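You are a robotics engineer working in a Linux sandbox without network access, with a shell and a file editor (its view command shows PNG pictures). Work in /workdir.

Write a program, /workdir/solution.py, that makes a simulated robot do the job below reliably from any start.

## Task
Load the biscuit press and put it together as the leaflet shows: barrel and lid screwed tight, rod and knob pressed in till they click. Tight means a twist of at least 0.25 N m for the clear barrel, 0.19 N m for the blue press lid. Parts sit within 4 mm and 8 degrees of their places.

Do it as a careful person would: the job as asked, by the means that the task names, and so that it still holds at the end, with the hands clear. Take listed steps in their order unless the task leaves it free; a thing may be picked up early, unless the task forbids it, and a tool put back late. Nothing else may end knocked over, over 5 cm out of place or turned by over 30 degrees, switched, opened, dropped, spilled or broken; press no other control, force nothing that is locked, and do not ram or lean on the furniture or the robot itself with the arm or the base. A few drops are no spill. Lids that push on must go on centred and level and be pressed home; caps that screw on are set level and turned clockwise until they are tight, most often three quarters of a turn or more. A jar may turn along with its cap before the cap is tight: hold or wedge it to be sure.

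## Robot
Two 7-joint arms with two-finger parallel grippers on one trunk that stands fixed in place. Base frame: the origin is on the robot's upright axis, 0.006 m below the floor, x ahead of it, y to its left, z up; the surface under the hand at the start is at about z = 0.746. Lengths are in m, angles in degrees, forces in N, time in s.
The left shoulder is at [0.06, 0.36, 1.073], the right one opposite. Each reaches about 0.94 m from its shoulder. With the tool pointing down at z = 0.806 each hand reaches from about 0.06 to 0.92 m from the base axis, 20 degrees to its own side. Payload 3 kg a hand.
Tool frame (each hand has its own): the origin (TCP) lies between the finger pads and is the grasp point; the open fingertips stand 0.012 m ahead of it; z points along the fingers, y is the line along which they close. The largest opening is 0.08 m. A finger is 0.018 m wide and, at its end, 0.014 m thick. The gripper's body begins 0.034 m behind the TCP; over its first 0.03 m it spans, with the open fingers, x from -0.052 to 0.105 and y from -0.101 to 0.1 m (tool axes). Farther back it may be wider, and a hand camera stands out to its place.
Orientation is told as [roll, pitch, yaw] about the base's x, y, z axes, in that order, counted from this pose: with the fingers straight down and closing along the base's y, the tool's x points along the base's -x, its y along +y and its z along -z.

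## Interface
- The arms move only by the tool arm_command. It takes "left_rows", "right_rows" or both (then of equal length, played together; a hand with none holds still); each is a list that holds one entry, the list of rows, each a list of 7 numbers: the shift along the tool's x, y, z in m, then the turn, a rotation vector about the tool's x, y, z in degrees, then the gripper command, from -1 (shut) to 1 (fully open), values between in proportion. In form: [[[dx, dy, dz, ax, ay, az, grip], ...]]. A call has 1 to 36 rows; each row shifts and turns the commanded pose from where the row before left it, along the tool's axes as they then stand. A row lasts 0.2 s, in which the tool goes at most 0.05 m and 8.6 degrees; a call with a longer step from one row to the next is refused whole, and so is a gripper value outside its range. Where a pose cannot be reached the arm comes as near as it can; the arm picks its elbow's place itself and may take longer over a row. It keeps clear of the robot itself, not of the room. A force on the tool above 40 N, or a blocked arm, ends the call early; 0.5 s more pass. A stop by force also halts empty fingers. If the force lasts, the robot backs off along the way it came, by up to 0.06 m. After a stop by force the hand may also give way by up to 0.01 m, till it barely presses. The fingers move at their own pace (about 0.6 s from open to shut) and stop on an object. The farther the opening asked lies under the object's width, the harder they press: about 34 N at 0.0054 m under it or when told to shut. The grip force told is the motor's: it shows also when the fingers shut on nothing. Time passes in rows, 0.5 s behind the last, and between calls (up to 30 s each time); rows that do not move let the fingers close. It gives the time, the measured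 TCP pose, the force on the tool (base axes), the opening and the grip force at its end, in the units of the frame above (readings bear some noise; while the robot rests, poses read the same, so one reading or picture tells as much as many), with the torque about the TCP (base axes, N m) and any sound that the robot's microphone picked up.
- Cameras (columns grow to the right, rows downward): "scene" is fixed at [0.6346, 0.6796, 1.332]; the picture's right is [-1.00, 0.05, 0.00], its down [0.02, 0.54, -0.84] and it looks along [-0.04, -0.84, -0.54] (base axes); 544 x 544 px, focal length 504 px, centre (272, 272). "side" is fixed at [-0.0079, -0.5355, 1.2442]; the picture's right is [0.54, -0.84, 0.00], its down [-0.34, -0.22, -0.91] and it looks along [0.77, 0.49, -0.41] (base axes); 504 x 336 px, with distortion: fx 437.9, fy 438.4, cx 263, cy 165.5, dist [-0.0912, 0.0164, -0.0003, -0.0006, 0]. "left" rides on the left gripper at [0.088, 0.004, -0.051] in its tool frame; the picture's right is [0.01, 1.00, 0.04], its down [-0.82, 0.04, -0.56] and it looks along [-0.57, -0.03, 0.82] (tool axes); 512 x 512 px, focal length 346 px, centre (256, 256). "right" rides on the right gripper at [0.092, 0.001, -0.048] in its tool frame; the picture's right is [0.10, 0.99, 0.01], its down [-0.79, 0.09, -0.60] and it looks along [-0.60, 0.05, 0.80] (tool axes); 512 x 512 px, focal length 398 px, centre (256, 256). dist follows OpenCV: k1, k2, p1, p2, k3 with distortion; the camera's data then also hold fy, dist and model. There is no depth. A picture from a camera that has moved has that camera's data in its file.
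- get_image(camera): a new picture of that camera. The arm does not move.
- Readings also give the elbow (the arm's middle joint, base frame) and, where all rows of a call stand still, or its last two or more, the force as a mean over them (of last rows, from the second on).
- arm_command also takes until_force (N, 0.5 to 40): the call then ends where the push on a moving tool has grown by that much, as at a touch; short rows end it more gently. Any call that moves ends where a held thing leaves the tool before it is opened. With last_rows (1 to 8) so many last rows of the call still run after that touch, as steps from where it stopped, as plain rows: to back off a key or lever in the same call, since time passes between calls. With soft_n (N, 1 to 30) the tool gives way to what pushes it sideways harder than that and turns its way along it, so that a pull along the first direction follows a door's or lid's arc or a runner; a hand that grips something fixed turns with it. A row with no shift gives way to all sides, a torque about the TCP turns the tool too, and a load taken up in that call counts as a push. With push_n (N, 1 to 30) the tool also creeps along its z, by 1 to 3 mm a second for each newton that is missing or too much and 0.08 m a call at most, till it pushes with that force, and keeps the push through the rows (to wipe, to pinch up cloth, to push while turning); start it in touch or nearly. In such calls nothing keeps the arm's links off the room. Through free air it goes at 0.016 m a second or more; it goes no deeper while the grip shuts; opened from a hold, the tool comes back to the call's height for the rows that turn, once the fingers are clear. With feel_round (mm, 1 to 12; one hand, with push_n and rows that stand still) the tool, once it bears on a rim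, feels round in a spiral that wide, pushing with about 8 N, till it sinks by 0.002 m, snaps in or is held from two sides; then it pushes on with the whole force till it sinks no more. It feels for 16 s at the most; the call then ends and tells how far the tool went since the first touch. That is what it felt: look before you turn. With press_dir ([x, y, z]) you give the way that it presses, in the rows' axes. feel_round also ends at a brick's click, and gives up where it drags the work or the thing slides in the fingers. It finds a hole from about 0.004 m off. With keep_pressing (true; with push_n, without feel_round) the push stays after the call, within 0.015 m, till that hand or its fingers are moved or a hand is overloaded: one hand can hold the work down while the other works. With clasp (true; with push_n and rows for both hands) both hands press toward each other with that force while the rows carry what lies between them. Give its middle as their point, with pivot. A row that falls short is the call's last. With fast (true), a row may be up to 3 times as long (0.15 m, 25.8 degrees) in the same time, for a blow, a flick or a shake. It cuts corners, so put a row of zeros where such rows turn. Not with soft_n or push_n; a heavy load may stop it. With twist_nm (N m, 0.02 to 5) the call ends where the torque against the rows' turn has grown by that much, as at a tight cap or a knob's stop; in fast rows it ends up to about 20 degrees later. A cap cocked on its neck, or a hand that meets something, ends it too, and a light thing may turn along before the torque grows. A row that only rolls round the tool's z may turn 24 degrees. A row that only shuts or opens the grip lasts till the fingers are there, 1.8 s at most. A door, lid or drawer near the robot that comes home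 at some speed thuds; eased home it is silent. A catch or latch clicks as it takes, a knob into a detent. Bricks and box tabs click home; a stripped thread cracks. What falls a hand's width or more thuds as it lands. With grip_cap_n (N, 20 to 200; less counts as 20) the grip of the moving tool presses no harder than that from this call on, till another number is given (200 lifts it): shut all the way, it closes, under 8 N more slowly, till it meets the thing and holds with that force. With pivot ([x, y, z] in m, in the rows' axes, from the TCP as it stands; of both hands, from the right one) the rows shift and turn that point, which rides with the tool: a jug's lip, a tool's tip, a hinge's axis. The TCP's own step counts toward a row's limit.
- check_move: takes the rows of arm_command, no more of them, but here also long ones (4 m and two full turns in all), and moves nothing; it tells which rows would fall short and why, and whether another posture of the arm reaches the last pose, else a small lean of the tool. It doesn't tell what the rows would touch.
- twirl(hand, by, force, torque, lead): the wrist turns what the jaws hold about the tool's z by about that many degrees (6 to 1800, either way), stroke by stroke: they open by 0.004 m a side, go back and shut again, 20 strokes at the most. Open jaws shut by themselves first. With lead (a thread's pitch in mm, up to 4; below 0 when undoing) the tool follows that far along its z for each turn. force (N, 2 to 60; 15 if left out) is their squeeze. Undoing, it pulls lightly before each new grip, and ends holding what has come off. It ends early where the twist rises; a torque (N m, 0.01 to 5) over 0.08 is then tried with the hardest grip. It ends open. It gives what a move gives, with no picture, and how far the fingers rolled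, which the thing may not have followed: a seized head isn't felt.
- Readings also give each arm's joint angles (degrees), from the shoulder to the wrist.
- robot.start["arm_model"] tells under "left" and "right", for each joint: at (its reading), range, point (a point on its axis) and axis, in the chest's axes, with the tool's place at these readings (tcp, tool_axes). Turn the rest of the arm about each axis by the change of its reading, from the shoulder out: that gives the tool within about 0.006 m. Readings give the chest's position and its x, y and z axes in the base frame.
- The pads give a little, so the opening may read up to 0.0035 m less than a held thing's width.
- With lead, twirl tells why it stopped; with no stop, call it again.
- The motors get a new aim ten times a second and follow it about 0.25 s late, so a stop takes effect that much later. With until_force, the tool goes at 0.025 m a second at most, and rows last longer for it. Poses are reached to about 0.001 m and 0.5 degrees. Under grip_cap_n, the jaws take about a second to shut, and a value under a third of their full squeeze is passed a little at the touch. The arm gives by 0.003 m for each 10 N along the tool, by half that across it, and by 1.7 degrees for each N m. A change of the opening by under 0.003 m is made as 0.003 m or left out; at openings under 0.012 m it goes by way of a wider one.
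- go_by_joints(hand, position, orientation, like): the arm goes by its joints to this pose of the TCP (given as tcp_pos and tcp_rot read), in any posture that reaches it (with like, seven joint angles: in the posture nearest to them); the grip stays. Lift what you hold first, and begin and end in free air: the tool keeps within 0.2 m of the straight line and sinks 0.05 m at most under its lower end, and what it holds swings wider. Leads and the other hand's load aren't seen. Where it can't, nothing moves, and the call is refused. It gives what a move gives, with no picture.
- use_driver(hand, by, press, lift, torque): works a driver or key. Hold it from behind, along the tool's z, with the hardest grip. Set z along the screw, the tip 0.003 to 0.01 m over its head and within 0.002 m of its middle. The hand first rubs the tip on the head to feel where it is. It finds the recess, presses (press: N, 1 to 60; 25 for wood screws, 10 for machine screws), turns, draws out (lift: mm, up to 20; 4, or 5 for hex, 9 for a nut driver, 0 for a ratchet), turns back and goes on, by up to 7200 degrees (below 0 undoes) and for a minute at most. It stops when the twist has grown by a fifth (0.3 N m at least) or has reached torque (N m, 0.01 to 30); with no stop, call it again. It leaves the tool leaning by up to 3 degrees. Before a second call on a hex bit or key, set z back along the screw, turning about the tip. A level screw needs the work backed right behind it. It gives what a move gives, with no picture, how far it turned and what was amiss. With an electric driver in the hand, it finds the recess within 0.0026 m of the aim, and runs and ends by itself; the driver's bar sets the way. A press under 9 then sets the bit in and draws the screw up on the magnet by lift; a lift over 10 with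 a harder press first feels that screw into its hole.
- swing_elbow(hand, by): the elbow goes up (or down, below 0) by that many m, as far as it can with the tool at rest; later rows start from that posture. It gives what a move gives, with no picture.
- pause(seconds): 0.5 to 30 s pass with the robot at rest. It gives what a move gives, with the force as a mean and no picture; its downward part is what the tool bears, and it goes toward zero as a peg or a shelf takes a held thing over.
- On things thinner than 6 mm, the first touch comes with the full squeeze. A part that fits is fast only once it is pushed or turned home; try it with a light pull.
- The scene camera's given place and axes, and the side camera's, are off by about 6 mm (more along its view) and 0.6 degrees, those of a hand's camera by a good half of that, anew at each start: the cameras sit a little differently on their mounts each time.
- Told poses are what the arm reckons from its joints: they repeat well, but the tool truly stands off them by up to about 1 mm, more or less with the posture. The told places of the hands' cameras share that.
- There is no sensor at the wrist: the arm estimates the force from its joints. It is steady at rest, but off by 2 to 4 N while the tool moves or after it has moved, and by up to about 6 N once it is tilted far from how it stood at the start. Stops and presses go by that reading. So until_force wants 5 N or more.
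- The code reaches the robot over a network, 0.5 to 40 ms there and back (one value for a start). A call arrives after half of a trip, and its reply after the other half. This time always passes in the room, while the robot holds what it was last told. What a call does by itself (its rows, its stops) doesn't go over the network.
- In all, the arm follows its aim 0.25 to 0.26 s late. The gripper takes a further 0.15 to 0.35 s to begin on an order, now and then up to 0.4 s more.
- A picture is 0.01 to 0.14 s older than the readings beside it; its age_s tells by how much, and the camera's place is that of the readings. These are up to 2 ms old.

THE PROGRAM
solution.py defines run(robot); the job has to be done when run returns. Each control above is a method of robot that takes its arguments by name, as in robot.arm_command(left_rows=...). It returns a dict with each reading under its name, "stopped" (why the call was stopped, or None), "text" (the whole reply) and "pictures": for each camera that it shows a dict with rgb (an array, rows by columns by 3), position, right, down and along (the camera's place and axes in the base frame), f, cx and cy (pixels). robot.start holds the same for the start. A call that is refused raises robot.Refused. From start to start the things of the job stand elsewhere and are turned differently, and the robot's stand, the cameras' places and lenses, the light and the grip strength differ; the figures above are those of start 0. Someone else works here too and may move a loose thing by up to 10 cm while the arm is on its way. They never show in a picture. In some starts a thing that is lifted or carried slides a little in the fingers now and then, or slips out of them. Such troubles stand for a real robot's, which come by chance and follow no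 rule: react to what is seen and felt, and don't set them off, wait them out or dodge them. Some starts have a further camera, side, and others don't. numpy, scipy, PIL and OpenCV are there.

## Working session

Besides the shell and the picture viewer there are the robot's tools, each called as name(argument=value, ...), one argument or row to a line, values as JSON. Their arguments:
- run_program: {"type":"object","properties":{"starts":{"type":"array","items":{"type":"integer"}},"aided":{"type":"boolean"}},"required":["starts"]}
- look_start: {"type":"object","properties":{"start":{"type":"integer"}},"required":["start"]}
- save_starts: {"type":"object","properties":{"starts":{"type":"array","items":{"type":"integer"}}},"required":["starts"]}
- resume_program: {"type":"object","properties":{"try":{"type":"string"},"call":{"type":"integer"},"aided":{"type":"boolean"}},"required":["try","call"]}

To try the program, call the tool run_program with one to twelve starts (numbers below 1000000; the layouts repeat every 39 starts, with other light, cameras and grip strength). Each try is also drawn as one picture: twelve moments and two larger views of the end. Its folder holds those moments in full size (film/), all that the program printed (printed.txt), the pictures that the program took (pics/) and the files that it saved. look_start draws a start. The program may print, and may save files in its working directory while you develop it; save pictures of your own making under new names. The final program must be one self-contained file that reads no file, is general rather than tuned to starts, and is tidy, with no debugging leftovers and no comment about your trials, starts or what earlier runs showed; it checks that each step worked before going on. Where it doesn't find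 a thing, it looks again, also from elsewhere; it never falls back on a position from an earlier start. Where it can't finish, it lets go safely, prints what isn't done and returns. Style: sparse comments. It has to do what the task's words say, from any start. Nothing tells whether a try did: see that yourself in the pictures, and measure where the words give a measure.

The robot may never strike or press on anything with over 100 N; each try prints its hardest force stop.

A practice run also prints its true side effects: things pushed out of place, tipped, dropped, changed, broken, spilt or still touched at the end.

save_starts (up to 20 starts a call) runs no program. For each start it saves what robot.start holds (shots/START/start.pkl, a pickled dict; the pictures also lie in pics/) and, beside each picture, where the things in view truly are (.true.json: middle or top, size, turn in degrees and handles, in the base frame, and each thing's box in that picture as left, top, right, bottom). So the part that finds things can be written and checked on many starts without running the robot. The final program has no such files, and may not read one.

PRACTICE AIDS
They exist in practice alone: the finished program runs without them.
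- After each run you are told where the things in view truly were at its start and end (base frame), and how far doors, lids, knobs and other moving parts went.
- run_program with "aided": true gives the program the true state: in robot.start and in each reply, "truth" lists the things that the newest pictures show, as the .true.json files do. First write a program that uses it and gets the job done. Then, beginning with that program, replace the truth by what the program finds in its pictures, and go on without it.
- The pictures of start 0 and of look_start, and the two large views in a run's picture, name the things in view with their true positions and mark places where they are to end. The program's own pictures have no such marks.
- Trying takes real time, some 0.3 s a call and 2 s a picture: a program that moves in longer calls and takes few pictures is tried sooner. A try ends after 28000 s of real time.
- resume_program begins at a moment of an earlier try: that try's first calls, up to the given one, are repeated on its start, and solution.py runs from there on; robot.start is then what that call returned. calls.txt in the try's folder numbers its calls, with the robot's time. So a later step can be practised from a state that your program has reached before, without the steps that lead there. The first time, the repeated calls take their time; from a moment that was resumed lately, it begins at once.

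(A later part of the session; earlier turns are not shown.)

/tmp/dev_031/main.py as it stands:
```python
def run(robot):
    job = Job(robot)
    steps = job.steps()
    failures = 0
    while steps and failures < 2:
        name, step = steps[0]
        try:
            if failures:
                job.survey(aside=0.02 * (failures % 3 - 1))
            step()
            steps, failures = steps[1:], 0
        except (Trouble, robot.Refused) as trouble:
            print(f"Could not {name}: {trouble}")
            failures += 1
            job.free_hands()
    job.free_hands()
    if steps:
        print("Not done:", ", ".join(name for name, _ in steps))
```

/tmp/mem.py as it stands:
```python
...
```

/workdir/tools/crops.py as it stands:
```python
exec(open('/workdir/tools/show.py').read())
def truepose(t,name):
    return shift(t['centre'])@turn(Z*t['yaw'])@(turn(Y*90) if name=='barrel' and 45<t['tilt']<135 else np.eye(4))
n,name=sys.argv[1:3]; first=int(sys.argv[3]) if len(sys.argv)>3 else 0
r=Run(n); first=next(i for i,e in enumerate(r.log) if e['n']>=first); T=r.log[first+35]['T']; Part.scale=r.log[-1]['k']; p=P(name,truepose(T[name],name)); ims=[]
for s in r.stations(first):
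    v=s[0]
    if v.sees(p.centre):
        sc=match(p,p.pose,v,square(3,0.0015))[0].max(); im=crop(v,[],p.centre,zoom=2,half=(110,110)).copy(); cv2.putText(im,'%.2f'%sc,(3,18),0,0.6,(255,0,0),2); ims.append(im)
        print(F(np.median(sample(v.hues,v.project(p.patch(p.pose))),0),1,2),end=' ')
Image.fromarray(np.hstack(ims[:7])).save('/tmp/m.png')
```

```bash
cd /workdir && sed -n 1,470p dev/task.py
```

```text
# In nominal mm: the width at which a part is gripped; how far below its top the pads' middle goes when it stands and
# when it lies; the part that it enters or goes over; the part that bears it, and how far its bottom ends above that
# one's; and how much higher it stands before it is screwed or pressed home.
Fitting = collections.namedtuple("Fitting", "width depth depth_lying mate base seat proud")
FITTINGS = {
    "foot": Fitting(57.5, 10, 9, None, None, 0, 0),
    "disc": Fitting(46.5, 2, 1.5, "foot", "foot", 12, 0),
    "barrel": Fitting(47, 13, 18, "foot", "foot", 15, 6),
    "dough": Fitting(38.5, 26, 32, "barrel", "foot", 15, 0),
    "piston": Fitting(20, 1.5, 3, "barrel", "foot", 95, 0),
    "rod": Fitting(8, 15, 42, "piston", "piston", 12, 1.3),
    "lid": Fitting(56.5, 8, 9, "rod", "foot", 105, 6.5),
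    "collar": Fitting(23, 0.5, 5, "rod", "foot", 131, 0),
    "handle": Fitting(22, 4, 5, "rod", "rod", 66, 0),
    "knob": Fitting(23, 4, 5, "rod", "rod", 83, 1),
}
# How a part may be taken: the hand's tilts, how far askew to the part it comes, and its yaws if the part is round.
Approach = collections.namedtuple("Approach", "tilts skew yaws", defaults=(0, range(-180, 180, 15)))
THREADED = "barrel", "lid"
TILTS = 0, 10, -10, 20, -20, 30, -28, 40
LYING_TILTS = 45, 0, -15, -25, -30, -36
LYING_ROLLS = 0, 8, -8, 15, -15, 22, -22
SKEWS = 0, 20, 35, 45, 54
SIDEWAYS = 90, 80, 100, 70, 110, 60, 120
YAWS = range(-180, 180, 15)
BEARINGS = np.array([35, 72, 110])
BARREL_HOLD = (100, 90, 110, 120), (88, 83)
LID_YAWS, LID_TILT = (68, 80, 56, 92), 43
PITCH = 0.003
TIGHT = 0.55


def top_of(part):
    if part.pose[2, 2] > 0.7:
        return apply(part.pose, Z * part.length / 2)
    return part.centre + Z * (part.surface()[:, 2].max() - part.centre[2])


def grip_width(part):
    return 2 * part.radius if part.inverted else mm(FITTINGS[part.name].width)


def held(part, tool):
    """The part's pose in the tool frame, once the pads have centred it and lined it up."""
    grip = np.linalg.solve(tool, part.pose)
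    if part.reversible and grip[:3, 3] @ grip[:3, 2] > 0:
        grip = grip @ turn(X * 180)
    axis = grip[:3, 2]
    grip = turn(np.degrees(np.cross(axis, unit(axis * [1, 0, 1])))) @ grip
    return shift(-Y * grip[1, 3]) @ grip


def pads_at(point, yaw, tilt):
    return backed(tool_pose(point, yaw, tilt), 0.0035)


class Job:
    def __init__(self, robot):
        Part.scale = 1.0
        self.rig = Rig(robot)
        self.arms = self.rig.arms
        self.scene = Scene()
        self.plan = Planner(self.scene)
        self.parts, self.press = self.scene.parts, self.scene.press

    # Looking

    def survey(self, aside=0.0):
        stations = []
        for arm in self.arms:
            self.plan.park(arm.other)
            for x, y, lean in STATIONS:
                tool = self.plan.station(arm, x + aside, y + aside, lean)
                views = []
                with contextlib.suppress(Cramped):
                    for step in (-X, 0 * X, Y * arm.sign):
                        self.plan.travel(arm, shift(step * 0.045) @ tool, OPEN)
                        views.append(arm.view())
                    stations.append((views[1], views[0], views[2]))
        self.plan.park(arm)
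        self.scene.read(stations)

    def view(self, arm):
        view = arm.view()
        for low, high in finger_boxes(arm.other.width):
            box = apply(arm.other.pose, corners(low - 0.001, high + 0.001))
            if ((box - view.position) @ view.axes[2]).min() > 0.02:
                view.blank(box)
        return view

    def circle_round(self, arm, part, tool, near=0.05):
        """Two pictures down the tool's axis, rolled against each other, so that the camera's errors cancel."""
        aimed = shift(top_of(part) - tool[:3, 3]) @ tool
        options = [(400 * extra + 0.5 * (90 - abs(roll)), arm,
                    [backed(aimed, near + extra) @ turn(Z * angle) for angle in np.linspace(roll, 0, 7)])
                   for extra in (0, 0.025, 0.055, 0.1, 0.16) for roll in (90, -90, 60, -60, 35, -35)]
        poses = self.plan.go(options, OPEN)[1]
        first = self.view(arm)
        if not arm.move(poses[-1], swing=15):
            raise Trouble(f"the {arm.side} arm stopped on its way")
        return [first, self.view(arm)]

    def locate(self, arm, part, tool):
        views = self.circle_round(arm, part, tool)
        expected, found = part.pose, []
        freedom = 0.01, 0.01, 0.0007, 0, 0, 5 * part.directed, 0.01
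        for yaw in range(-48, 49, 8) if part.bar else [0]:
            part.pose = turn(Z * yaw, expected[:3, 3]) @ expected
            found.append(fit_either_way(part, views, freedom, arm.mount_slack, roam=0.012))
        if max(result.score for _, result in found) < 0.55:
            for face in part.faces():
                found += clear_fits(part, views, [self.scene.resting(part, rest) for rest in face], arm.mount_slack)
        pose, result = max(found, key=lambda item: item[1].score)
        if part.name == "disc" and result.score < 0.72:  # after a fall it may lean on its stand, or lie beside it
            part.pose = leaning(part, views, pose[:3, 3], (0, 10, 20, 30), 0.006)
            pose, result = fit_either_way(part, views, [0.003, 0.003, 0.003, 4, 4, 0, 0], arm.mount_slack, roam=0)
        if result.score < (0.3 if part.colour in (CLEAR, MIRROR, BLACK) else 0.41) or result.worst < 0.2:
            part.pose = expected
            self.scene.mistakes[part].append(part.centre)
            raise Trouble(f"the {part.name} is not where it was seen")
        if part.name == "barrel":  # its ends look alike
            pose = pose @ turn(X * 180 * (pose[:3, 2] @ expected[:3, 2] < 0))
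        part.pose, turned = pose, pose[:3, 2] @ expected[:3, 2] < 0.85
        if turned and part.name == "barrel":
            part.reversible = True
            raise Trouble("the barrel has fallen over")
        if turned or np.linalg.norm(part.centre - expected[:3, 3]) > 0.025:
            raise Misjudged(f"the {part.name} lies otherwise than it seemed")

    def fit_press(self, views, freedom, **options):
        result = fit(self.scene.marks(), views, freedom, cover=self.press, **options)
        if result.score < 0.2:
            raise Trouble("the press is not where it was")
        return result.motion

    def locate_press(self, arm, views):
        motion = self.fit_press(views, [0.01, 0.01, 0, 0, 0, 0, 0], slack=arm.mount_slack, roam=0.012)
        for part in self.press:
            part.pose = motion @ part.pose

    def astray(self, view, reach):
        """How far off its reckoned place, sideways and upward, the view shows the press."""
        axes = turn(Z * heading(self.press[0].centre - view.position))[:3, :3]
        return self.fit_press([view], [0, reach, reach, 0, 0, 0, 0], axes=axes, roam=reach)[:3, 3]

    def side_view(self, view):
        """Shifts the view into line with the press, which takes out the error of the camera's place."""
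        view.displace(-self.astray(view, 0.003))
        return view

    def side_views(self, watcher, point):
        views = []
        for bearing in watcher.sign * BEARINGS:
            with contextlib.suppress(Cramped):
                self.plan.watch(watcher, point, bearing)
            views.append(self.view(watcher))
        self.locate_press(watcher, views)
        return [self.side_view(view) for view in views]

    def sight(self, arm, mate, views):
        """Measures how the held part really stands to its mate; it may have slid or turned in the fingers."""
        (part, grip), = arm.load.items()
        arm.check_load()
        own = arm.view()
        mate.pose = self.refined(mate, views)[0]
        found = []
        for pitch, slide in itertools.product(range(-24, 25, 4), np.arange(-1, 9) * 0.003):
            pose = raised(arm.pose @ turn(Y * pitch) @ grip, -slide)
            score, best = settle(part, views, pose, 0.0015)
            trust = (1 - 0.08 * bool(pitch) - 0.08 * bool(slide)) * (1 - 0.004 * abs(pitch))
            found.append((trust * (score + settle(part, [own], pose, 0.0015)[0]), best))
        part.pose = max(found, key=lambda item: item[0])[1]
        result = fit([part], views, [0.002, 0.002, 0.002, 0.5, 2, 0.5, 0], axes=arm.pose[:3, :3], roam=0)
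        if result.score < 0.2:
            return
        # Over a millimetre or two the reckoning is as good as the pictures, and the pads allow no more than that.
        seen = np.linalg.solve(arm.pose, result.motion @ part.pose)
        slid = seen[:3, 3] - grip[:3, 3]
        slid[1] = np.clip(slid[1], -0.0012, 0.0012)
        seen[:3, 3] = grip[:3, 3] + slid * np.interp(np.abs(slid), [0.0015, 0.003], [0.45, 1])
        arm.load = {part: seen}

    def refined(self, part, views):
        """The pose of a part of the press within its play, and how well it matches there."""
        lean = 1.5 * (part.name == "rod")
        part.pose = settle(part, views, part.pose, 0.003, self.press)[1]
        result = fit([part], views, [0.001, 0.001, 0.001, lean, lean, 10 * part.directed, 0], cover=self.press, roam=0)
        return result.motion @ part.pose, result.score

    def calibrate(self, arm):
        """Fits the camera's mount and the parts' scale to pictures of the foot from all round."""
        foot = self.parts["foot"]
        self.plan.park(arm.other)
        views = (self.circle_round(arm, foot, tool_pose(foot.centre, 0), 0.15)
                 + self.circle_round(arm, foot, tool_pose(foot.centre, 30 * arm.sign))
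                 + self.circle_round(arm, foot, tool_pose(foot.centre, -170 * arm.sign)))

        def fitted(depth):  # the camera's place is least well known along its view
            arm.mount_error[:] = *arm.along * depth, 0, 0, 0
            return fit([foot], views, [0.01, 0.01, 0, 0, 0, 0, 0.01], MOUNT_SLACK, roam=0.012)

        depth = max(np.linspace(-0.018, 0.018, 10), key=lambda one: fitted(one).score)
        result = fitted(depth + fitted(depth).mount[:3] @ arm.along)
        if result.score < 0.53 or result.worst < 0.35:
            arm.mount_error[:], arm.mount_slack = 0, MOUNT_SLACK
            raise Trouble("the foot is not where it was put")
        foot.pose = result.motion @ foot.pose
        Part.scale *= 1 + result.growth / 2
        arm.mount_error += result.mount
        arm.mount_slack = (0.0005, 0.05)

    def feel_level(self, point, beyond):
        """The height at which shut fingertips come to rest on their way down to the point and that far beyond it."""
        options = [(0, arm, [tool_pose(point + Z * height, yaw) for height in (0.04, 0.012)])
                   for arm in self.arms for yaw in YAWS]
        arm, (above, tool) = self.plan.go(options, 0, self.press)
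        arm.lower(raised(tool, -beyond))
        level = arm.pose[2, 3] - 0.012
        arm.trim(above)
        return level

    def touch_table(self, spot):
        level = self.feel_level(spot + Z * self.scene.table, 0.017)
        if level < self.scene.table - 0.015:
            raise Trouble("the table is not where it was seen")
        self.scene.set_table(level)

    # Taking and putting

    def grasps(self, part, tilts, skew, yaws):
        """Costs and tool poses for taking the part as it rests. Fingers that come askew turn the part as they shut."""
        fitting = FITTINGS[part.name]
        if part.lying:
            ends = [part.pose[:3, 2], -part.pose[:3, 2]][:1 + part.reversible]
            for end, tilt, roll, off in itertools.product(ends, LYING_TILTS, LYING_ROLLS, {skew, -skew}):
                point = part.centre + end * (part.length / 2 - mm(fitting.depth_lying))
                tool = turn(end * roll, point) @ pads_at(point, heading(end) + off + 180 * (tilt <= 0), tilt)
                yield 1.5 * abs(roll) - 0.5 * abs(tilt), tool
            return
        turns = [(0, yaw) for yaw in yaws]
        if part.bar or abs(part.pose[2, 2]) < 0.995:
            along = heading(part.pose[:3, 0 if part.bar else 2])
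            turns = [(off, along + off + half) for off in {skew, -skew, 11, -11} for half in (0, 180)]
        for (off, yaw), tilt in itertools.product(turns, tilts):
            yield abs(tilt - tilts[0]) + 2 * abs(off), pads_at(top_of(part) - Z * mm(fitting.depth), yaw, tilt)

    def ground(self, part):
        return self.scene.table + mm(25.5 * bool(part.stand))

    def choose_grasp(self, part, approach, arms, decide):
        floor = self.ground(part) + 0.0015
        cosine, sine, _ = circle(approach.skew)
        span = (grip_width(part) + 0.018 * sine) / cosine
        for margin in (0.016, 0.007) if span < OPEN - 0.005 else ():
            opening = min(OPEN, span + margin)
            options = []
            for cost, tool in self.grasps(part, *approach):
                tips = lowest(finger_boxes(opening), tool)
                poses = [raised(tool, top_of(part)[2] + 0.012 - tips), raised(tool, max(0, floor - tips))]
                for arm in arms:
                    righting = min(cost for cost, _ in self.landings(arm, part, held(part, tool))) if part.lying else 0
                    options.append((cost + righting + 2000 * max(0, floor - tips), arm, poses))
            with contextlib.suppress(Cramped):
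                return decide(options, opening, [part])
        raise Cramped(f"there is no room to take the {part.name}")

    def pick(self, part, approach, arms):
        arm, (_, tool) = self.choose_grasp(part, approach, arms, self.plan.rank)[0]
        self.locate(arm, part, tool)
        arm, (above, tool) = self.choose_grasp(part, approach, [arm], self.plan.go)
        opening = arm.opening
        self.reach(arm, tool, above)
        flat = top_of(part)[2] < self.ground(part) + 0.0045
        if flat:
            arm.lower(raised(tool, -0.006))
            arm.nudge(Z * 0.0005)
        if not self.grip(arm, part, gently=flat):
            arm.jaws(opening)
            arm.move(above)
            self.scene.mistakes[part].append(part.centre)
            raise Trouble(f"the fingers missed the {part.name}")
        arm.load = {part: held(part, arm.pose)}
        if not arm.nudge(Z * 0.03, step=0.01):
            raise Trouble(f"the {part.name} did not come up")
        self.scene.mistakes[part].clear()
        self.scene.handled.add(part)
        return arm

    def reach(self, arm, goal, retreat):
        """Moves the open fingers round something, and backs out if they meet it."""
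        for _ in range(2):
            if arm.trim(goal, step=0.005, until_force=7):
                return
        arm.move(retreat)
        raise Trouble("something is in the fingers' way")

    def grip(self, arm, part, width=None, gently=False):
        width = mm(width) if width else grip_width(part)
        if part.name != "dough":
            arm.jaws(width + 0.004)  # at full speed the fingers would strike the part, or ride over a thin edge
            arm.jaws(width - 0.003 if gently else 0)
            return arm.squeeze() > 3 if gently else abs(arm.width - width) < 0.0045
        # The dough dents, so the fingers are not shut but set just narrow enough to keep it from sliding.
        tool, pinch, force = arm.aim, 0.0053, 0
        while force < 2.25 and pinch < 0.012:
            arm.jaws(width + 0.008)
            arm.jaws(width - pinch)
            arm.follow([tool] * 8)
            arm.move(raised(tool, 0.008), step=0.004)
            force = arm.squeeze()
            arm.move(tool, step=0.004)
            pinch += (3.3 - force) / 750
        return force > 1.15

    def release(self, arm, rise=0.03):
        arm.load = {}
        arm.jaws(arm.width + 0.014)
        arm.nudge(Z * rise, step=0.015)

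    def holders(self, spot, gone):
        """The arms that have room to hold the barrel from the side at that spot, once those parts are gone."""
        point = [*spot[:2], self.scene.table + mm(90) - 0.02]
        for arm in self.arms:
            with contextlib.suppress(Cramped):
                yield self.plan.rank(self.holds(arm, point, *BARREL_HOLD), OPEN, gone, alone=True)[0][0]

    def work_spots(self, part, gone):
        spots = itertools.islice(self.scene.free_spots((0.48, 0), [part], apart=0.1), 10)
        return sorted(spots, key=lambda spot: -len([*self.holders(spot, [part, *gone])]))

    def landings(self, arm, part, grip):
        """Costs and tool poses that put a held part on the table, at the origin.

        It ends upright, or if it is held by its lower end, on its side or on its head. Where the hand cannot get low
        enough for that, a squat part is put down on its rim and settles by itself."""
        upright = np.linalg.inv(grip)
        toppling = np.degrees(np.arctan2(2 * part.radius, part.length))
        for tip in (90, -90, 180) if grip[2, 2] > 0.2 else [0]:
            ways = []
            for lean in np.linspace(-0.45, 0.45, 9) * (90 - toppling if tip % 180 else toppling):
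                tool = self.scene.resting(part, turn(upright[:3, 1] * (tip + lean))) @ upright
                drop = max(0, self.scene.table + 0.005 - lowest(body_boxes(arm), tool))
                ways.append((abs(tip) + abs(lean) + 4000 * drop, raised(tool, drop)))
            yield min(ways, key=lambda way: way[0])

    def set_down(self, arm, spots=()):
        (part, grip), = arm.load.items()
        part.stand = 0
        landings = self.landings(arm, part, grip)
        wish = part.centre[:2].clip((0.48, -0.3), (0.58, 0.3)) if part.lying else (0.5, 0.25 * arm.sign)
        spots = itertools.chain(spots, self.scene.free_spots(wish, [part]))
        options = []
        for (rank, spot), yaw, (cost, landing) in itertools.product(zip(range(5), spots), YAWS, landings):
            tool = shift(spot) @ turn(Z * yaw) @ landing
            turning = np.linalg.norm(between(arm.pose, tool)[1])
            options.append((cost + 25 * rank + 0.15 * turning, arm, [raised(tool, 0.03), tool]))
        tool = self.plan.go(options, arm.width + 0.014)[1][1]
        arm.lower(raised(tool, -0.002))
        part.pose = self.scene.resting(part, part.toppled(part.pose))
        self.release(arm, 0.04)

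    def drag(self, part):
        """Draws a bar out from where the hand has no room across it, with a fingertip on either of its arms."""
        things, shell = self.scene.obstacles([part]), part.surface()

        def clearance(way):
            swept = np.vstack(np.linspace(shell + 0.4 * way, shell + way, 5))
            return distance(swept, things).min() - 0.3 * way @ unit(part.centre)

        def options(arms):
            for arm, half, tilt in itertools.product(arms, (90, -90), TILTS):
                tool = backed(tool_pose(top_of(part), heading(part.pose[:3, 0]) + half, tilt), 0.012)
                tool = shift(0.009 * np.sign(tilt) * tool[:3, 0]) @ tool  # the fingertips' lower edge bears
                yield abs(tilt), arm, [raised(tool, 0.02), tool, shift(away) @ tool]

        away = max(0.07 * circle(np.arange(0, 360, 20)), key=clearance)
        arm, poses = self.plan.rank([*options(self.arms)], mm(30), [part])[0]
        self.locate(arm, part, poses[1])
        self.plan.go([*options([arm])], mm(30), [part])
        arm.lower(raised(arm.aim, -0.028))
        arm.move(raised(arm.aim, -0.002), shift(away - Z * 0.002) @ arm.aim, step=0.003)
        arm.nudge(Z * 0.03, step=0.01)
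        part.pose = shift(away) @ part.pose

    def take(self, part, lying_too=False, arms=()):
        """Picks a part up the way its fitting needs."""
        tilts = {"barrel": (0,), "lid": (LID_TILT,)}.get(part.name, TILTS)
        moved = []
        for _ in range(10):
            self.withdraw()
            if part.pose is None:
                raise Trouble(f"the {part.name} is not to be seen")
            with contextlib.suppress(Misjudged):
                if not part.inverted and (lying_too or not part.lying):
                    with contextlib.suppress(Cramped):
                        return self.pick(part, Approach(tilts), arms or self.arms)
                moved.append(self.rearrange(part, moved))
        raise Trouble(f"the {part.name} does not come to stand")

    def rearrange(self, part, moved):
        """Moves a part that lies wrong or is hard to get at, or else one of its neighbours; returns which it was."""
        if part.bar and not part.lying and moved.count(part) < 2:
            with contextlib.suppress(Cramped):
                self.drag(part)
                return part
        neighbours = [other for other in self.scene.placed() if other not in (part, *moved, *self.press)
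                      and not other.stand and np.linalg.norm(other.centre - part.centre) < 0.14]
        neighbours.sort(key=lambda other: np.linalg.norm(other.centre - part.centre))
        resorts = [(one, Approach((*TILTS, 47), skew))
                   for one in (part, *neighbours) for skew in (SKEWS if one.directed else [0])]
        for one, approach in [(part, Approach((-32, -27, 47, 42) if part.inverted else TILTS)), *resorts]:
            try:
                arm = self.pick(one, approach, self.arms)
            except Cramped:
                continue
            self.set_down(arm)
            return one
        self.scene.mistakes[part].append(part.centre)
        raise Trouble(f"the {part.name} cannot be taken")

    def summit(self):
        return max(top_of(part)[2] for part in self.press)

    def seat(self, part, loose=False):
        """The height of the part's middle in the press."""
        fitting = FITTINGS[part.name]
        base = self.parts.get(fitting.base)
        bottom = base.centre[2] - base.length / 2 if base and base.name != "foot" else self.scene.table
        return bottom + mm(fitting.seat + loose * fitting.proud) + part.length / 2

    def entry(self, arm, mate, yaw):
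        """The tool pose that holds the part upright over its mate, level with the top of the press."""
        (part, grip), = arm.load.items()
        tool = np.linalg.inv(grip)
        middle = [*top_of(mate)[:2], self.summit() + part.length / 2]
        return shift(middle) @ turn(Z * (yaw + 90 - heading(tool[:3, 1]))) @ tool

    def present(self, arm, mate):
        """Holds the part over its mate and has the other hand look at both; returns the tool's yaw."""
        part, = arm.load
        # The hand keeps out of the watcher's way; the handle goes crosswise to the hand that will steady the rod.
        hand = np.concatenate([corners(*box) for box in body_boxes(arm)])
        options = []
        for yaw in YAWS:
            entry = self.entry(arm, mate, yaw)
            bulk = (hand @ entry[:3, :3].T @ circle(arm.other.sign * BEARINGS).T).max()
            options.append((500 * bulk + 5 * bool(part.bar) * abs((yaw + 90) % 180 - 90), arm, [raised(entry, 0.03)]))
        yaw = heading(self.plan.go(options, arm.width)[1][0][:3, 1]) - 90
        self.sight(arm, mate, self.side_views(arm.other, top_of(mate)))
        if part.name not in ("rod", "dough"):  # the rod is watched going in, and the dough creeps out of its light grip
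            with contextlib.suppress(Cramped):
                self.plan.park(arm.other)
        return yaw

    def add(self, name):
        part = self.parts[name]
        try:
            if part not in self.press:
                self.insert(part)
        except Slipped:
            if np.linalg.norm((part.centre - self.press[0].centre)[:2]) > 0.02:
                raise
            self.free_hands()
            self.enrol(part)  # it may have dropped into its place
        return self.check(part)

    def enrol(self, part):
        mate = self.parts[FITTINGS[part.name].mate]
        part.pose = shift([*mate.centre[:2], self.seat(part, True)]) @ turn(Z * heading(part.pose[:3, 0]))
        part.stand = 0
```

```bash
cd /workdir && sed -n 471,910p dev/task.py; cat dev/main.py
```

```text
        self.press.append(part)

    def insert(self, part):
        mate = self.parts[FITTINGS[part.name].mate]
        arm = self.take(part, lying_too=part.name == "rod")
        self.rig.clicks = 0
        for reach in (1, 2):
            entry = self.entry(arm, mate, self.present(arm, mate))
            for height in (0.008, 0.004):
                arm.trim(raised(entry, height), step=0.008)
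            if self.sink(arm, entry, sorted(square(reach, 0.0008), key=np.linalg.norm)):
                break
            if part.name in THREADED and self.caught(arm):
                break
            arm.trim(raised(arm.pose, entry[2, 3] + 0.03 - arm.pose[2, 3]), step=0.01)
        else:
            raise Trouble(f"the {part.name} does not go in")
        if part.name == "disc":  # it is too thin to be guided in
            arm.align(raised(entry, arm.pose[2, 3] - entry[2, 3]))
        self.release(arm, 0.01)
        self.enrol(part)
        arm.nudge(Z * (self.summit() + 0.05 - arm.pose[2, 3]), step=0.015)

    def sink(self, arm, entry, pattern):
        """Lowers the held part from the entry pose as far as the fingers can go, feeling for the way in."""
        part, = arm.load
        threaded = part.name in THREADED
        depth = self.summit() + part.length / 2 - (self.seat(part) + 0.002 if threaded else self.seat(part, True))
        if part.name in ("disc", "dough", "piston"):
            spare = 0.004 if part.name == "dough" else 0.001
            depth = min(depth, lowest(finger_boxes(0), entry) - self.summit() - spare)
        elif part.name == "collar":
            depth = entry[2, 3] + 0.028 - self.summit()
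        slack = mm(10) - 0.0045 if threaded else 0.004
        goal, hops, ledge = raised(entry, -depth), iter(pattern), np.inf
        for _ in range(45):
            if (hop := next(hops, None)) is None:
                break
            aim = shift(hop) @ goal
            arm.trim(raised(aim, max(0, arm.pose[2, 3] - goal[2, 3] - 0.0015)))
            if part.name == "rod" and not self.enters_hub(arm, raised(aim, depth - 0.005)):
                arm.nudge(Z * 0.009)
                continue
            arrived = arm.lower(aim)
            short = arm.pose[2, 3] - goal[2, 3]
            if short < ledge - 0.004:
                goal, hops, ledge = aim, iter(pattern[1:]), short
            if arrived or short < slack or threaded and short < min(ledge - 0.0013, slack + 0.002):
                return True
            ledge = max(ledge, short)
            arm.nudge(Z * 0.005)
        return False

    def caught(self, arm):
        """Whether the held part's thread has taken hold right at the rim: the press then comes up with it."""
        self.plan.watch(arm.other, top_of(self.press[-1]), arm.other.sign * BEARINGS[1])
        arm.nudge(Z * 0.004)
        try:
            return self.astray(self.view(arm.other), 0.012)[2] > 0.004
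        finally:
            arm.lower(raised(arm.pose, -0.01))

    def enters_hub(self, arm, goal):
        """The piston yields on the soft dough, so only the camera tells whether the rod pushes it down."""
        piston = self.parts["piston"]
        arm.lower(goal)
        view = self.side_view(self.view(arm.other))
        return fit([piston], [view], [0.001, 0.001, 0.005, 0, 0, 0, 0], cover=arm.load).motion[2, 3] > -0.002

    def check(self, part):
        arm, watcher = self.roles()
        if part.name == "disc":
            views = self.circle_round(arm, part, tool_pose(part.centre, -30 * arm.sign), 0.07)
        else:
            views = self.side_views(watcher, part.centre)
        nominal = part.pose
        pose, score = self.refined(part, views)
        part.pose = nominal if part not in self.scene.marks() else pose
        if score < 0.29:
            self.press.remove(part)
            raise Trouble(f"the {part.name} is not in its place")
        return views

    def look_over_press(self, arm):
        top = max(self.press, key=lambda part: top_of(part)[2])
        self.locate_press(arm, self.circle_round(arm, top, tool_pose(top.centre, -30 * arm.sign)))

    # Work for two hands

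    def roles(self):
        """The arm that works on the press, and the one that holds it."""
        self.withdraw()
        arm = max(self.arms, key=lambda one: one.sign * self.press[0].centre[1])
        return arm, arm.other

    def holds(self, holder, point, yaws=SIDEWAYS, tilts=(88,)):
        options = []
        for yaw, tilt in itertools.product(yaws, tilts):
            tool = pads_at(point, yaw * holder.sign, tilt)
            cost = 0.7 * abs(yaw - yaws[0]) + 3 * abs(tilt - tilts[0])
            options.append((cost, holder, [backed(tool, 0.09), backed(tool, 0.04), tool]))
        return options

    @contextlib.contextmanager
    def steadied(self, holder, part, height, width, yaws=SIDEWAYS, tilts=(88,), back=0):
        """Holds the press from the side at that height."""
        opening = min(OPEN, mm(width) + 0.04)
        options = self.holds(holder, [*part.centre[:2], height], yaws, tilts)
        poses = self.plan.go(options, opening, self.press, alone=True)[1]
        astray = self.astray(self.view(holder), 0.012)
        if abs(astray[2]) > 0.006:
            raise Trouble("the press is not at the height it should be")
        start, near, tool = shift(astray * [1, 1, 0]) @ poses
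        holder.move(near, step=0.02)
        self.reach(holder, backed(tool, back), start)
        try:
            for _ in range(3):
                if self.grip(holder, part, width):
                    break
                holder.jaws(opening)
                holder.nudge(Z * 0.0015)
            else:
                raise Trouble(f"the {part.name} could not be held")
            yield
        finally:
            holder.aim = holder.pose
            holder.jaws(opening)
            holder.move(backed(holder.aim, 0.09), step=0.02)

    @contextlib.contextmanager
    def enclosed(self, arm, part, yaws, tilt, span):
        """Has the open fingers round a part of the press, midway in a stroke."""
        opening = 2 * part.radius + 0.02
        options = []
        for yaw in yaws:
            tool = pads_at(top_of(part) - Z * mm(FITTINGS[part.name].depth), yaw * arm.sign, tilt)
            above = raised(tool, max(0.035, self.summit() - tool[2, 3] - 0.015))
            stroke = [turn(Z * span * share, part.centre) @ tool for share in (0, 0.5, -0.5)]
            options.append((abs(yaw - yaws[0]), arm, [above, *stroke]))
        above, middle = self.plan.go(options, opening, self.press)[1][:2]
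        self.reach(arm, middle, above)
        try:
            yield middle
        finally:
            arm.load, arm.aim = {}, arm.pose
            arm.jaws(opening)
            arm.nudge(Z * (above[2, 3] - middle[2, 3]), step=0.02)

    def screw(self, arm, part, middle, span, turned=0, holder=None):
        """Turns the part clockwise in strokes, until it is tight against the holder or, without one, nearly home."""
        def at(angle, depth=0):
            return turn(Z * angle, part.centre) @ raised(middle, -depth - sunk)

        def twist():
            return abs(holder.reading("torque")[2] - slack)

        sunk = strains = 0
        for _ in range(18):
            arm.jaws(2 * part.radius + 0.02)
            angle = (middle[:3, :3] @ between(middle, arm.pose)[1])[2]
            arm.aim = arm.pose
            arm.move(*[at(a) for a in np.linspace(angle, span / 2, int(abs(span / 2 - angle) / 8) + 2)[1:]])
            slack = holder and holder.reading("torque")[2]
            if not self.grip(arm, part):
                raise Trouble(f"the fingers missed the {part.name}")
            arm.move(at(span / 2, 0.003))
            level, angle, bound = arm.pose[2, 3], span / 2, False
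            while angle > 8 - span / 2 and not bound:
                pace = 8 if turned < 500 else 3
                angles = np.arange(angle - pace, -span / 2 - 1, -pace)
                if arm.move(*[at(a, 0.003 + PITCH * (span / 2 - a) / 360) for a in angles], twist_nm=0.4):
                    break
                bound = not holder
                for step in range(12 * bool(holder)):
                    arm.move(turn(Z * -1.5, part.centre) @ arm.aim)
                    if twist() > max(TIGHT - 0.04 * strains, 0.4):  # a weak grip slips before it reaches the full twist
                        return sunk + level - arm.pose[2, 3]
                    if step > 3 and twist() < 0.2:
                        break
                    strains += step > 3 and twist() > 0.33
                angle = (middle[:3, :3] @ between(middle, arm.pose)[1])[2]
            sunk += level - arm.pose[2, 3]
            turned += span
            arm.nudge(Z * (arm.pose[2, 3] - arm.aim[2, 3]))
            if not holder and (bound or turned >= 720 and sunk > (0.004 if turned < 960 else 0.001)):
                return sunk
        raise Trouble(f"the {part.name} does not get tight")

    def unscrew(self, arm, axis):
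        """Lifts the held part off its mate. If the other hand comes up too, the thread has caught and is undone."""
        start = arm.aim = arm.pose
        level = arm.other.pose[2, 3]
        stroke = [turn(Z * angle, axis) @ raised(start, 0.003) for angle in range(0, 31, 5)]
        for _ in range(12):
            arm.move(raised(start, 0.015), step=0.003)
            if arm.other.pose[2, 3] < level + 0.002:
                break
            arm.move(*stroke, step=0.003)
            arm.jaws(arm.width + 0.014)
            arm.move(*stroke[::-1])
            arm.jaws(0)
            level = arm.other.pose[2, 3]
        arm.nudge(Z * 0.03, step=0.005)

    def tighten_barrel(self):
        foot, barrel = self.parts["foot"], self.parts["barrel"]
        arm, holder = self.roles()
        self.look_over_press(arm)
        # The foot is too low to be held on the table, so the press is lifted for the last turn.
        options = [(500 * lift + cost, *option) for lift in (0.055, 0.08, 0.11, 0.15, 0.2)
                   for cost, *option in self.holds(holder, foot.centre + Z * lift)]
        lift = self.plan.rank(options, OPEN, self.press, alone=True)[0][1][-1][2, 3] - foot.centre[2] + 0.005
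        with self.enclosed(arm, barrel, (-90, -75, -105), 0, 120) as middle:
            self.screw(arm, barrel, middle, 120)
            barrel.pose[2, 3], middle[2, 3] = self.seat(barrel), arm.pose[2, 3]
            arm.load = {part: np.linalg.solve(arm.pose, part.pose) for part in self.press}
            try:
                arm.move(raised(arm.pose, 0.01), raised(middle, lift), step=0.02)
                arm.load = {}
                with self.steadied(holder, foot, foot.centre[2], 57):
                    self.screw(arm, barrel, arm.pose, 80, 720, holder)
            finally:
                arm.load = {}
                if arm.gripping():
                    landing = raised(arm.pose, middle[2, 3] - arm.pose[2, 3])
                    arm.trim(raised(landing, 0.03), step=0.02)
                    arm.lower(raised(landing, -0.01))
                for part in self.press:
                    part.pose = shift([*part.centre[:2], self.seat(part)])

    def holding_barrel(self, holder):
        barrel = self.parts["barrel"]
        return self.steadied(holder, barrel, top_of(barrel)[2] - mm(10) - 0.02, 46, *BARREL_HOLD)

    def tighten_lid(self):
        lid = self.parts["lid"]
        arm, holder = self.roles()
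        self.look_over_press(arm)
        with self.enclosed(arm, lid, LID_YAWS, LID_TILT, 80) as middle, self.holding_barrel(holder):
            self.screw(arm, lid, middle, 80, 0, holder)
        lid.pose[2, 3] = self.seat(lid)

    def try_lid(self):
        """The barrel's ends look alike, but only one takes the lid's thread: over the other the lid slides home."""
        barrel, lid = self.parts["barrel"], self.parts["lid"]
        self.set_down(self.take(barrel, lying_too=True), self.work_spots(barrel, [lid]))
        press, self.press[:] = self.press[:], [barrel]
        try:
            self.look_over_press(self.roles()[0])
            arm = self.take(lid, arms=[holder.other for holder in self.holders(barrel.centre, [barrel, lid])])
            home = lid.centre * [1, 1, 0]
            self.present(arm, barrel)
            entries = [self.entry(arm, barrel, yaw * arm.sign) for yaw in LID_YAWS]
            options = [(10 * rank, arm, [raised(entry, 0.03), entry, turn(Z * 30, barrel.centre) @ entry])
                       for rank, entry in enumerate(entries)]
            entry = self.plan.go(options, arm.width, [barrel])[1][1]
            with self.holding_barrel(arm.other):
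                arm.trim(shift([0.006, 0, 0.008]) @ entry, step=0.01)
                arm.lower(shift([0.006, 0, -0.008]) @ entry)
                rim = arm.pose[2, 3]
                arm.nudge(Z * 0.005)
                arm.trim(raised(entry, arm.pose[2, 3] - entry[2, 3]))
                arm.lower(raised(entry, -0.015))
                before, sunk = -1, rim - arm.pose[2, 3]
                while before + 0.001 < sunk < mm(10) - 0.002:
                    arm.feel_in()
                    before, sunk = sunk, rim - arm.pose[2, 3]
                self.unscrew(arm, barrel.centre)
        finally:
            self.press[:] = press
        if sunk > mm(10) - 0.002:
            barrel.pose = barrel.pose @ turn(X * 180)
        barrel.reversible = sunk < 0.001
        self.set_down(arm, [home])
        if barrel.reversible:
            raise Trouble("the lid did not go onto the barrel")

    def click(self, arm, part, top):
        """Presses a part home with shut fingertips, while the other hand takes the load off the dough."""
        # Turned askew to the holder, the hand passes beside the holder's camera.
        tools = [tool_pose(top + Z * 0.022, heading(-arm.other.pose[:3, 2]) + askew) for askew in (42, -42)]
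        above = self.plan.go([(0, arm, [raised(tool, 0.03), tool]) for tool in tools], 0, self.press, alone=True)[1][1]
        arm.trim(above, step=0.015)
        arm.lower(raised(above, -0.02))
        level = arm.pose[2, 3]
        for _ in range(12):
            arm.nudge(-Z * 0.002, step=0.001)
            if self.rig.clicks or abs(arm.reading("force")[2]) > 35 or level - arm.pose[2, 3] > 0.0035:
                break
        arm.move(raised(above, 0.04), step=0.015)
        part.pose[2, 3] = self.seat(part, not self.rig.clicks)

    @contextlib.contextmanager
    def perched(self, holder):
        """Rests the held piston on the barrel's rim, which bears more than the fingers can; yields how far it moved."""
        home = holder.pose
        up, aside = Z * (mm(20) + 0.006), mm(17) * unit(home[:3, 2] * [-1, -1, 0])
        holder.move(shift(up) @ home, shift(up + aside) @ home, step=0.004)
        holder.lower(shift(aside + Z * mm(15)) @ home)
        try:
            yield aside + Z * mm(20)
        finally:
            holder.trim(shift(up + aside + Z * 0.004) @ home, step=0.004)
            for hop in sorted(square(2, 0.0008), key=np.linalg.norm):
                holder.trim(shift(up + hop) @ home, step=0.004)
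                if holder.lower(shift(hop + Z * 0.005) @ home):
                    break
                holder.nudge(Z * 0.005)
            holder.lower(shift(hop) @ home)

    # The job

    def stand_foot(self):
        foot = self.parts["foot"]
        self.touch_table(next(self.scene.free_spots((0.5, 0))))
        arm = self.take(foot)
        self.set_down(arm, self.work_spots(foot, self.parts.values()))
        for each in (arm, arm.other):
            self.calibrate(each)
        self.press.append(foot)

    def fit_disc(self):
        disc = self.parts["disc"]
        views = self.add("disc")
        # The star's edges in the two pictures coincide on the disc's seat only if it lies flat.
        patch = square(22, mm(0.5)) + top_of(disc)
        overlap = max(coincidence(views, patch + Z * rise) for rise in np.linspace(-0.003, 0.003, 13))
        rise = self.disc_rise() if overlap > 0.36 else np.inf
        if abs(rise) < 0.004:
            return
        self.press.remove(disc)
        if rise > 0:
            self.tip_out_disc(heading(leaning(disc, views, disc.centre + Z * 0.007, [27], 0.0015, self.press)[:3, 2]))
        raise Trouble("the disc did not lie flat in the foot")

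    def disc_rise(self):
        """How far above the disc's place in the foot the fingertips come to rest."""
        disc = self.parts["disc"]
        top = np.array([*self.parts["foot"].centre[:2], self.seat(disc) + disc.length / 2])
        return self.feel_level(top, 0.007) - top[2]

    def tip_out_disc(self, low_side):
        """A cocked disc jams when it is pressed, so it is let out just over the table."""
        foot, disc = self.parts["foot"], self.parts["disc"]
        home, disc.pose = foot.centre * [1, 1, 0], self.scene.resting(disc, disc.pose)
        arm = self.pick(foot, Approach((-20, -10, 0), 0, low_side + np.arange(-60, 61, 15)), self.arms)
        tilts = np.linspace(0, 110, 8) + np.degrees(np.arcsin(arm.pose[2, 0]))
        spots = zip(range(3), self.scene.free_spots((0.48, 0.2 * arm.sign)))
        options = []
        for (rank, spot), yaw, height in itertools.product(spots, YAWS, (0.06, 0.09, 0.12)):
            point = spot + Z * (self.scene.table + height)
            options.append((25 * rank + 1000 * height, arm, [tool_pose(point, yaw, tilt) for tilt in tilts]))
        with contextlib.suppress(Cramped):
            poses = self.plan.go(options, arm.width)[1]
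            arm.move(*poses, swing=5)
            arm.move(*poses[::-1])
        disc.pose = self.scene.resting(disc, shift(foot.centre))
        self.set_down(arm, [home])
        if self.disc_rise() > -0.004:
            self.enrol(disc)

    def fit_barrel(self):
        if self.parts["barrel"].reversible:
            self.try_lid()
        self.add("barrel")
        self.tighten_barrel()

    def fit_rod(self):
        rod, piston = self.parts["rod"], self.parts["piston"]
        self.add("rod")
        for support in (lambda _: contextlib.nullcontext(0), self.perched):
            arm, holder = self.roles()
            with self.steadied(holder, piston, self.scene.table + mm(115) + 0.011, 20), support(holder) as moved:
                self.click(arm, rod, top_of(rod) + moved)
            if self.rig.clicks:
                return
        raise Trouble("the rod did not click")

    def fit_lid(self):
        self.add("lid")
        self.tighten_lid()

    def fit_knob(self):
        knob = self.parts["knob"]
        self.add("knob")
        arm, holder = self.roles()
        with self.steadied(holder, self.parts["rod"], self.scene.table + mm(161.5), 12, tilts=(92,), back=0.002):
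            self.click(arm, knob, top_of(knob))
        if not self.rig.clicks:
            raise Trouble("the knob did not click")
        self.check(knob)

    def free_hands(self):
        for arm in self.arms:
            load = list(arm.load)
            if load and arm.gripping():
                with contextlib.suppress(Trouble):
                    self.plan.park(arm.other)
                with contextlib.suppress(Trouble):
                    self.set_down(arm)
            if arm.load and arm.gripping():
                with contextlib.suppress(Trouble):
                    arm.lower(raised(arm.pose, self.scene.table - load[0].surface()[:, 2].min()))
                self.release(arm)
            for part in load:
                part.pose = self.scene.resting(part, part.pose)
            arm.load = {}
        with contextlib.suppress(Trouble):
            self.withdraw()

    def withdraw(self):
        upper, lower = sorted(self.arms, key=lambda one: -one.pose[2, 3])
        with contextlib.suppress(Cramped):
            self.plan.park(upper)
        self.plan.park(lower)
        self.plan.park(upper)

    def steps(self):
        return [
            ("look over the table", self.survey),
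            ("stand the foot", self.stand_foot),
            ("lay in the star disc", self.fit_disc),
            ("screw in the barrel", self.fit_barrel),
            ("load the dough", lambda: self.add("dough")),
            ("put in the piston", lambda: self.add("piston")),
            ("click in the rod", self.fit_rod),
            ("screw on the lid", self.fit_lid),
            ("slip on the collar", lambda: self.add("collar")),
            ("slip on the handle", lambda: self.add("handle")),
            ("click on the knob", self.fit_knob),
        ]




def run(robot):
    job = Job(robot)
    steps = job.steps()
    failures = 0
    while steps and failures < 8:
        name, step = steps[0]
        try:
            if failures:
                job.survey(aside=0.02 * (failures % 3 - 1))
            step()
            steps, failures = steps[1:], 0
        except Exception as trouble:  # whatever went wrong, the hands let go safely and the table is looked over anew
            print(f"Trouble while trying to {name}: {trouble}")
            failures += 1
            job.free_hands()
    job.free_hands()
    print("Not done: " + ", ".join(name for name, _ in steps) if steps else "The press is loaded and put together.")
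```

```bash
cd /workdir && rm -f resume.txt && cp -r dev dev_bak14 && cat tools/ed.py tools/lib.py tools/sv.py tools/svall.sh; cat /tmp/mem.py; grep -n "read\|stations" tools/crops.py tools/mock.py dev/dbg.py; grep -n "\.image" dev/*.py | cut -c1-140
```

```text
def sub(p, old, new, cnt=1):
    p='/workdir/dev/'+p+'.py'; s=open(p).read(); assert old in s, (p, old[:60]); open(p,'w').write(s.replace(old,new,cnt))
def span(p, a, b, new):
    p='/workdir/dev/'+p+'.py'; s=open(p).read(); i=s.index(a); j=s.index(b,i) if b else len(s); open(p,'w').write(s[:i]+new+s[j:])
import os; os.environ['OMP_NUM_THREADS']='1'
import pickle, json, glob, sys, time
from PIL import Image
for _m in 'core parts view find scene plan task main'.split():
    exec(compile(open(f'/workdir/dev/{_m}.py').read(), f'/workdir/dev/{_m}.py', 'exec'))
np.set_printoptions(precision=4, suppress=True, linewidth=160)
def F(v, k=1000, d=1): return '[' + ' '.join(f'{x * k:.{d}f}' for x in np.ravel(v)) + ']'
class Run:
    def __init__(s, name):
        s.dir = glob.glob(f'/workdir/runs/{name}')[0]
        s.log, s.fits = pickle.load(open(s.dir + '/log.pkl', 'rb'))[:2]
        files = [f for f in sorted(glob.glob(s.dir + '/pics/*.png'), key=lambda f: int(os.path.basename(f).split('_')[0])) if not os.path.basename(f).startswith('000')]
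        s.byn = {e['n']: e for e in s.log}
        files = [f for f in files if 'scene' not in f]
        for e, f in zip(s.log, files if s.log[0]['n'] < 10 else files[len(files) - len(s.log):]): e['file'] = f
        s.errors = {}
    def view(s, n, error=None):
        e = s.byn[n]
        if os.path.exists(f'{s.dir}/more/{n}.png'): e['file'] = f'{s.dir}/more/{n}.png'
        if 'cam' in e: m, f, c = e['cam']; p = dict(position=m[:3, 3], right=m[:3, 0], down=m[:3, 1], along=m[:3, 2], f=f, cx=c[0] + .5, cy=c[1] + .5)
        else: p = json.load(open(e['file'][:-4] + '.json'))
        p['rgb'] = np.array(Image.open(e['file']).convert('RGB'))
        if error is None: error = s.errors.setdefault((e['side'], e['error'].tobytes()), e['error'].copy())
        v = View(p, e['tool'], e['width'], error); v.n = n; v.side = e['side']; v.e = e
        if 'other' in e and not e['load']:
            for low, high in finger_boxes(e['other'][1]):
                box = apply(e['other'][0], corners(low - 0.001, high + 0.001))
                if ((box - v.position) @ v.axes[2]).min() > 0.02: v.blank(box)
        return v
    def stations(s, first=0, count=12):
        vs = [s.view(e['n']) for e in s.log[first:first + 3 * count]]
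        return [(vs[i + 1], vs[i], vs[i + 2]) for i in range(0, len(vs), 3)]
def draw(view, items, cover=(), zoom=2):
    im = cv2.resize(view.image.astype(np.uint8), None, fx=zoom, fy=zoom, interpolation=cv2.INTER_CUBIC)
    for part, pose, col in items:
        for u, v in view.project(edges(part, pose, view, 1.5, cover)[0]):
            if abs(u) < 2000 and abs(v) < 2000: cv2.circle(im, (int(round((u + .5) * zoom - .5)), int(round((v + .5) * zoom - .5))), 1 if zoom > 1 else 0, col, -1)
    return im
def cloudmap(scene, path, px=1000):
    im = np.full((int(1.0 * px), int(1.5 * px), 3), 255, np.uint8)
    def uv(p): return int((0.75 - p[1]) * px), int((1.15 - p[0]) * px)
    if len(scene.bare):
        for c in scene.CELLS[scene.bare]: cv2.circle(im, uv(c), 4, (235, 235, 220), -1)
    cl = scene.clutter[np.argsort(scene.clutter[:, 2])]
    cols = cv2.applyColorMap(np.uint8(np.clip(cl[:, 2] / 0.1, 0, 1) * 255)[:, None], cv2.COLORMAP_JET)[:, 0, ::-1]
    for p, c in zip(cl, cols): cv2.circle(im, uv(p), 2, tuple(map(int, c)), -1)
    for part in scene.placed():
        for p in part.surface(): cv2.circle(im, uv(p), 1, (0, 0, 0), -1)
        cv2.putText(im, part.name, uv(part.centre), 0, 0.45, (200, 0, 200), 1)
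    Image.fromarray(im).save(path)
"""First surveys of logged runs, with cached stereo: sv.py PART[,PART] [half]"""
exec(open('/workdir/tools/show.py').read())
want=sys.argv[1].split(','); files=sorted(glob.glob('/workdir/cache/*.pkl'))
if len(sys.argv)>2: files=files[int(sys.argv[2])::2] if len(sys.argv[2])==1 else [f for f in files if sys.argv[2] in f]
_cand=Scene.candidates
def candidates(s,*a): s.found=_cand(s,*a); return s.found
Scene.candidates=candidates
_spot=Scene.spot
def spot(s,part,views,lost=()):
    ok=_spot(s,part,views,lost); t=T[part.name]; c=np.array(t['centre'])
    good=max([x[0] for x in s.found if x[2] is not None and np.linalg.norm(x[2][:3,3]-c)<0.012],default=0); bad=max([x[0] for x in s.found if x[2] is not None and np.linalg.norm(x[2][:3,3]-c)>0.025],default=0)
    wrong=not ok or np.linalg.norm(part.centre-c)>0.012
    if part.name in want or wrong: out.append('%s%s %.2f/%.2f'%('WRONG '*int(wrong),part.name,good,bad)+' '+F(max([x for x in s.found if x[0]==bad],key=lambda x:x[0])[2][:3,3]-c,d=0)*int(bad>0.7*good))
    return ok
Scene.spot=spot
for f in files:
    n=os.path.basename(f)[:-4]; r=Run(n); scans=iter(pickle.load(open(f,'rb'))); stereo=lambda *a: next(scans); Part.scale=1.0; T=r.log[35]['T']; out=[]
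    S=Scene(); S.read(r.stations()); high=S.clutter[(S.clutter[:,2]>0.09)]
    lone=sum(cKDTree(high).query_ball_point(high,0.04,return_length=True)<25) if len(high) else 0
    print(n,*out,'looks %.2f'%S.looks[S.parts['rod']],flush=True)
cd /workdir; (timeout 570 python3 -W ignore tools/sv.py $1 0 > /tmp/a.txt 2>&1 & timeout 570 python3 -W ignore tools/sv.py $1 1 > /tmp/b.txt 2>&1; wait); cat /tmp/a.txt /tmp/b.txt | sort | cut -c1-120
import resource
exec(open('/workdir/tools/lib.py').read()); rss('import')
r=Run('075_start199'); rss('log')
S=Scene(); st=r.stations(); rss('views'); S.read(st); rss('read'); del st
st=r.stations(); rss('views'); S.read(st); rss('read2')
tools/crops.py:1:exec(open('/workdir/tools/show.py').read())
tools/crops.py:6:for s in r.stations(first):
tools/mock.py:4:for f in 'core parts view find scene plan task main'.split(): exec(compile(open(f'dev/{f}.py').read(),f'dev/{f}.py','exec'))
tools/mock.py:5:cv2.setNumThreads(1)
tools/mock.py:22:def read(S,stations):
tools/mock.py:32:Scene.read=read
dev/dbg.py:10:        if s.resumed: s.start = pickle.load(open('/workdir/runs/%s/log.pkl' % open('/workdir/resume.txt').read().split()[0], 'rb'))[3]
dev/dbg.py:103:        d, n = open('/workdir/resume.txt').read().split()[:2]; N[0] = int(n); sts = pickle.load(open(f'/workdir/runs/{d}/log.pkl', 'rb'))[2]; st = sts[max(k for k in sts if k <= N[0])]; restore(s, st); s.rig.reply = st['reply']
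dev/dbg.py:104:        if 'exec' in open('/workdir/resume.txt').read():
dev/dbg.py:107:            exec(open("/workdir/exp.py").read(), globals(), dict(s=s)); return []
dev/dbg.py:108:        out = out[[x[0] for x in out].index(st['name']) - ('back' in open('/workdir/resume.txt').read()):]
dev/dbg.py:109:        if 'only' in open('/workdir/resume.txt').read(): out = out[:int(open('/workdir/resume.txt').read().split('only')[1].split()[0])]
dev/dbg.py:110:        if 'enrol' in open('/workdir/resume.txt').read():
dev/dbg.py:111:            p = s.parts[open('/workdir/resume.txt').read().split('enrol')[1].split()[0]]; p.pose = np.eye(4); s.enrol(p)
dev/dbg.py:112:        if 'recover' in open('/workdir/resume.txt').read(): s.free_hands(); s.survey()
dev/dbg.py:31:    if len(LOG) > 160: os.makedirs('more', exist_ok=True); cv2.imwrite(f'more/{N[0]}.png', v.image[..., ::-1].astype(np.uint8)
dev/find.py:88:    profile = sum(sample(view.image, across + along * side) for side in (-2, -1, 0, 1, 2)) / 5
dev/view.py:31:        self.image = np.asarray(picture["rgb"], np.float32)
dev/view.py:33:        self.free = np.zeros(self.image.shape[:2], np.float32)
dev/view.py:40:        small["rgb"] = cv2.resize(self.image, None, fx=factor, fy=factor, interpolation=cv2.INTER_AREA)
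dev/view.py:70:        smooth = cv2.GaussianBlur(self.image, (0, 0), 1) + 8
dev/view.py:85:        blue = np.log(self.image[..., 2] + 8)
dev/view.py:100:        smooth = cv2.GaussianBlur(np.sqrt(self.image + 8), (0, 0), 1)
dev/view.py:109:        light = np.sqrt(one.image + 8)
```

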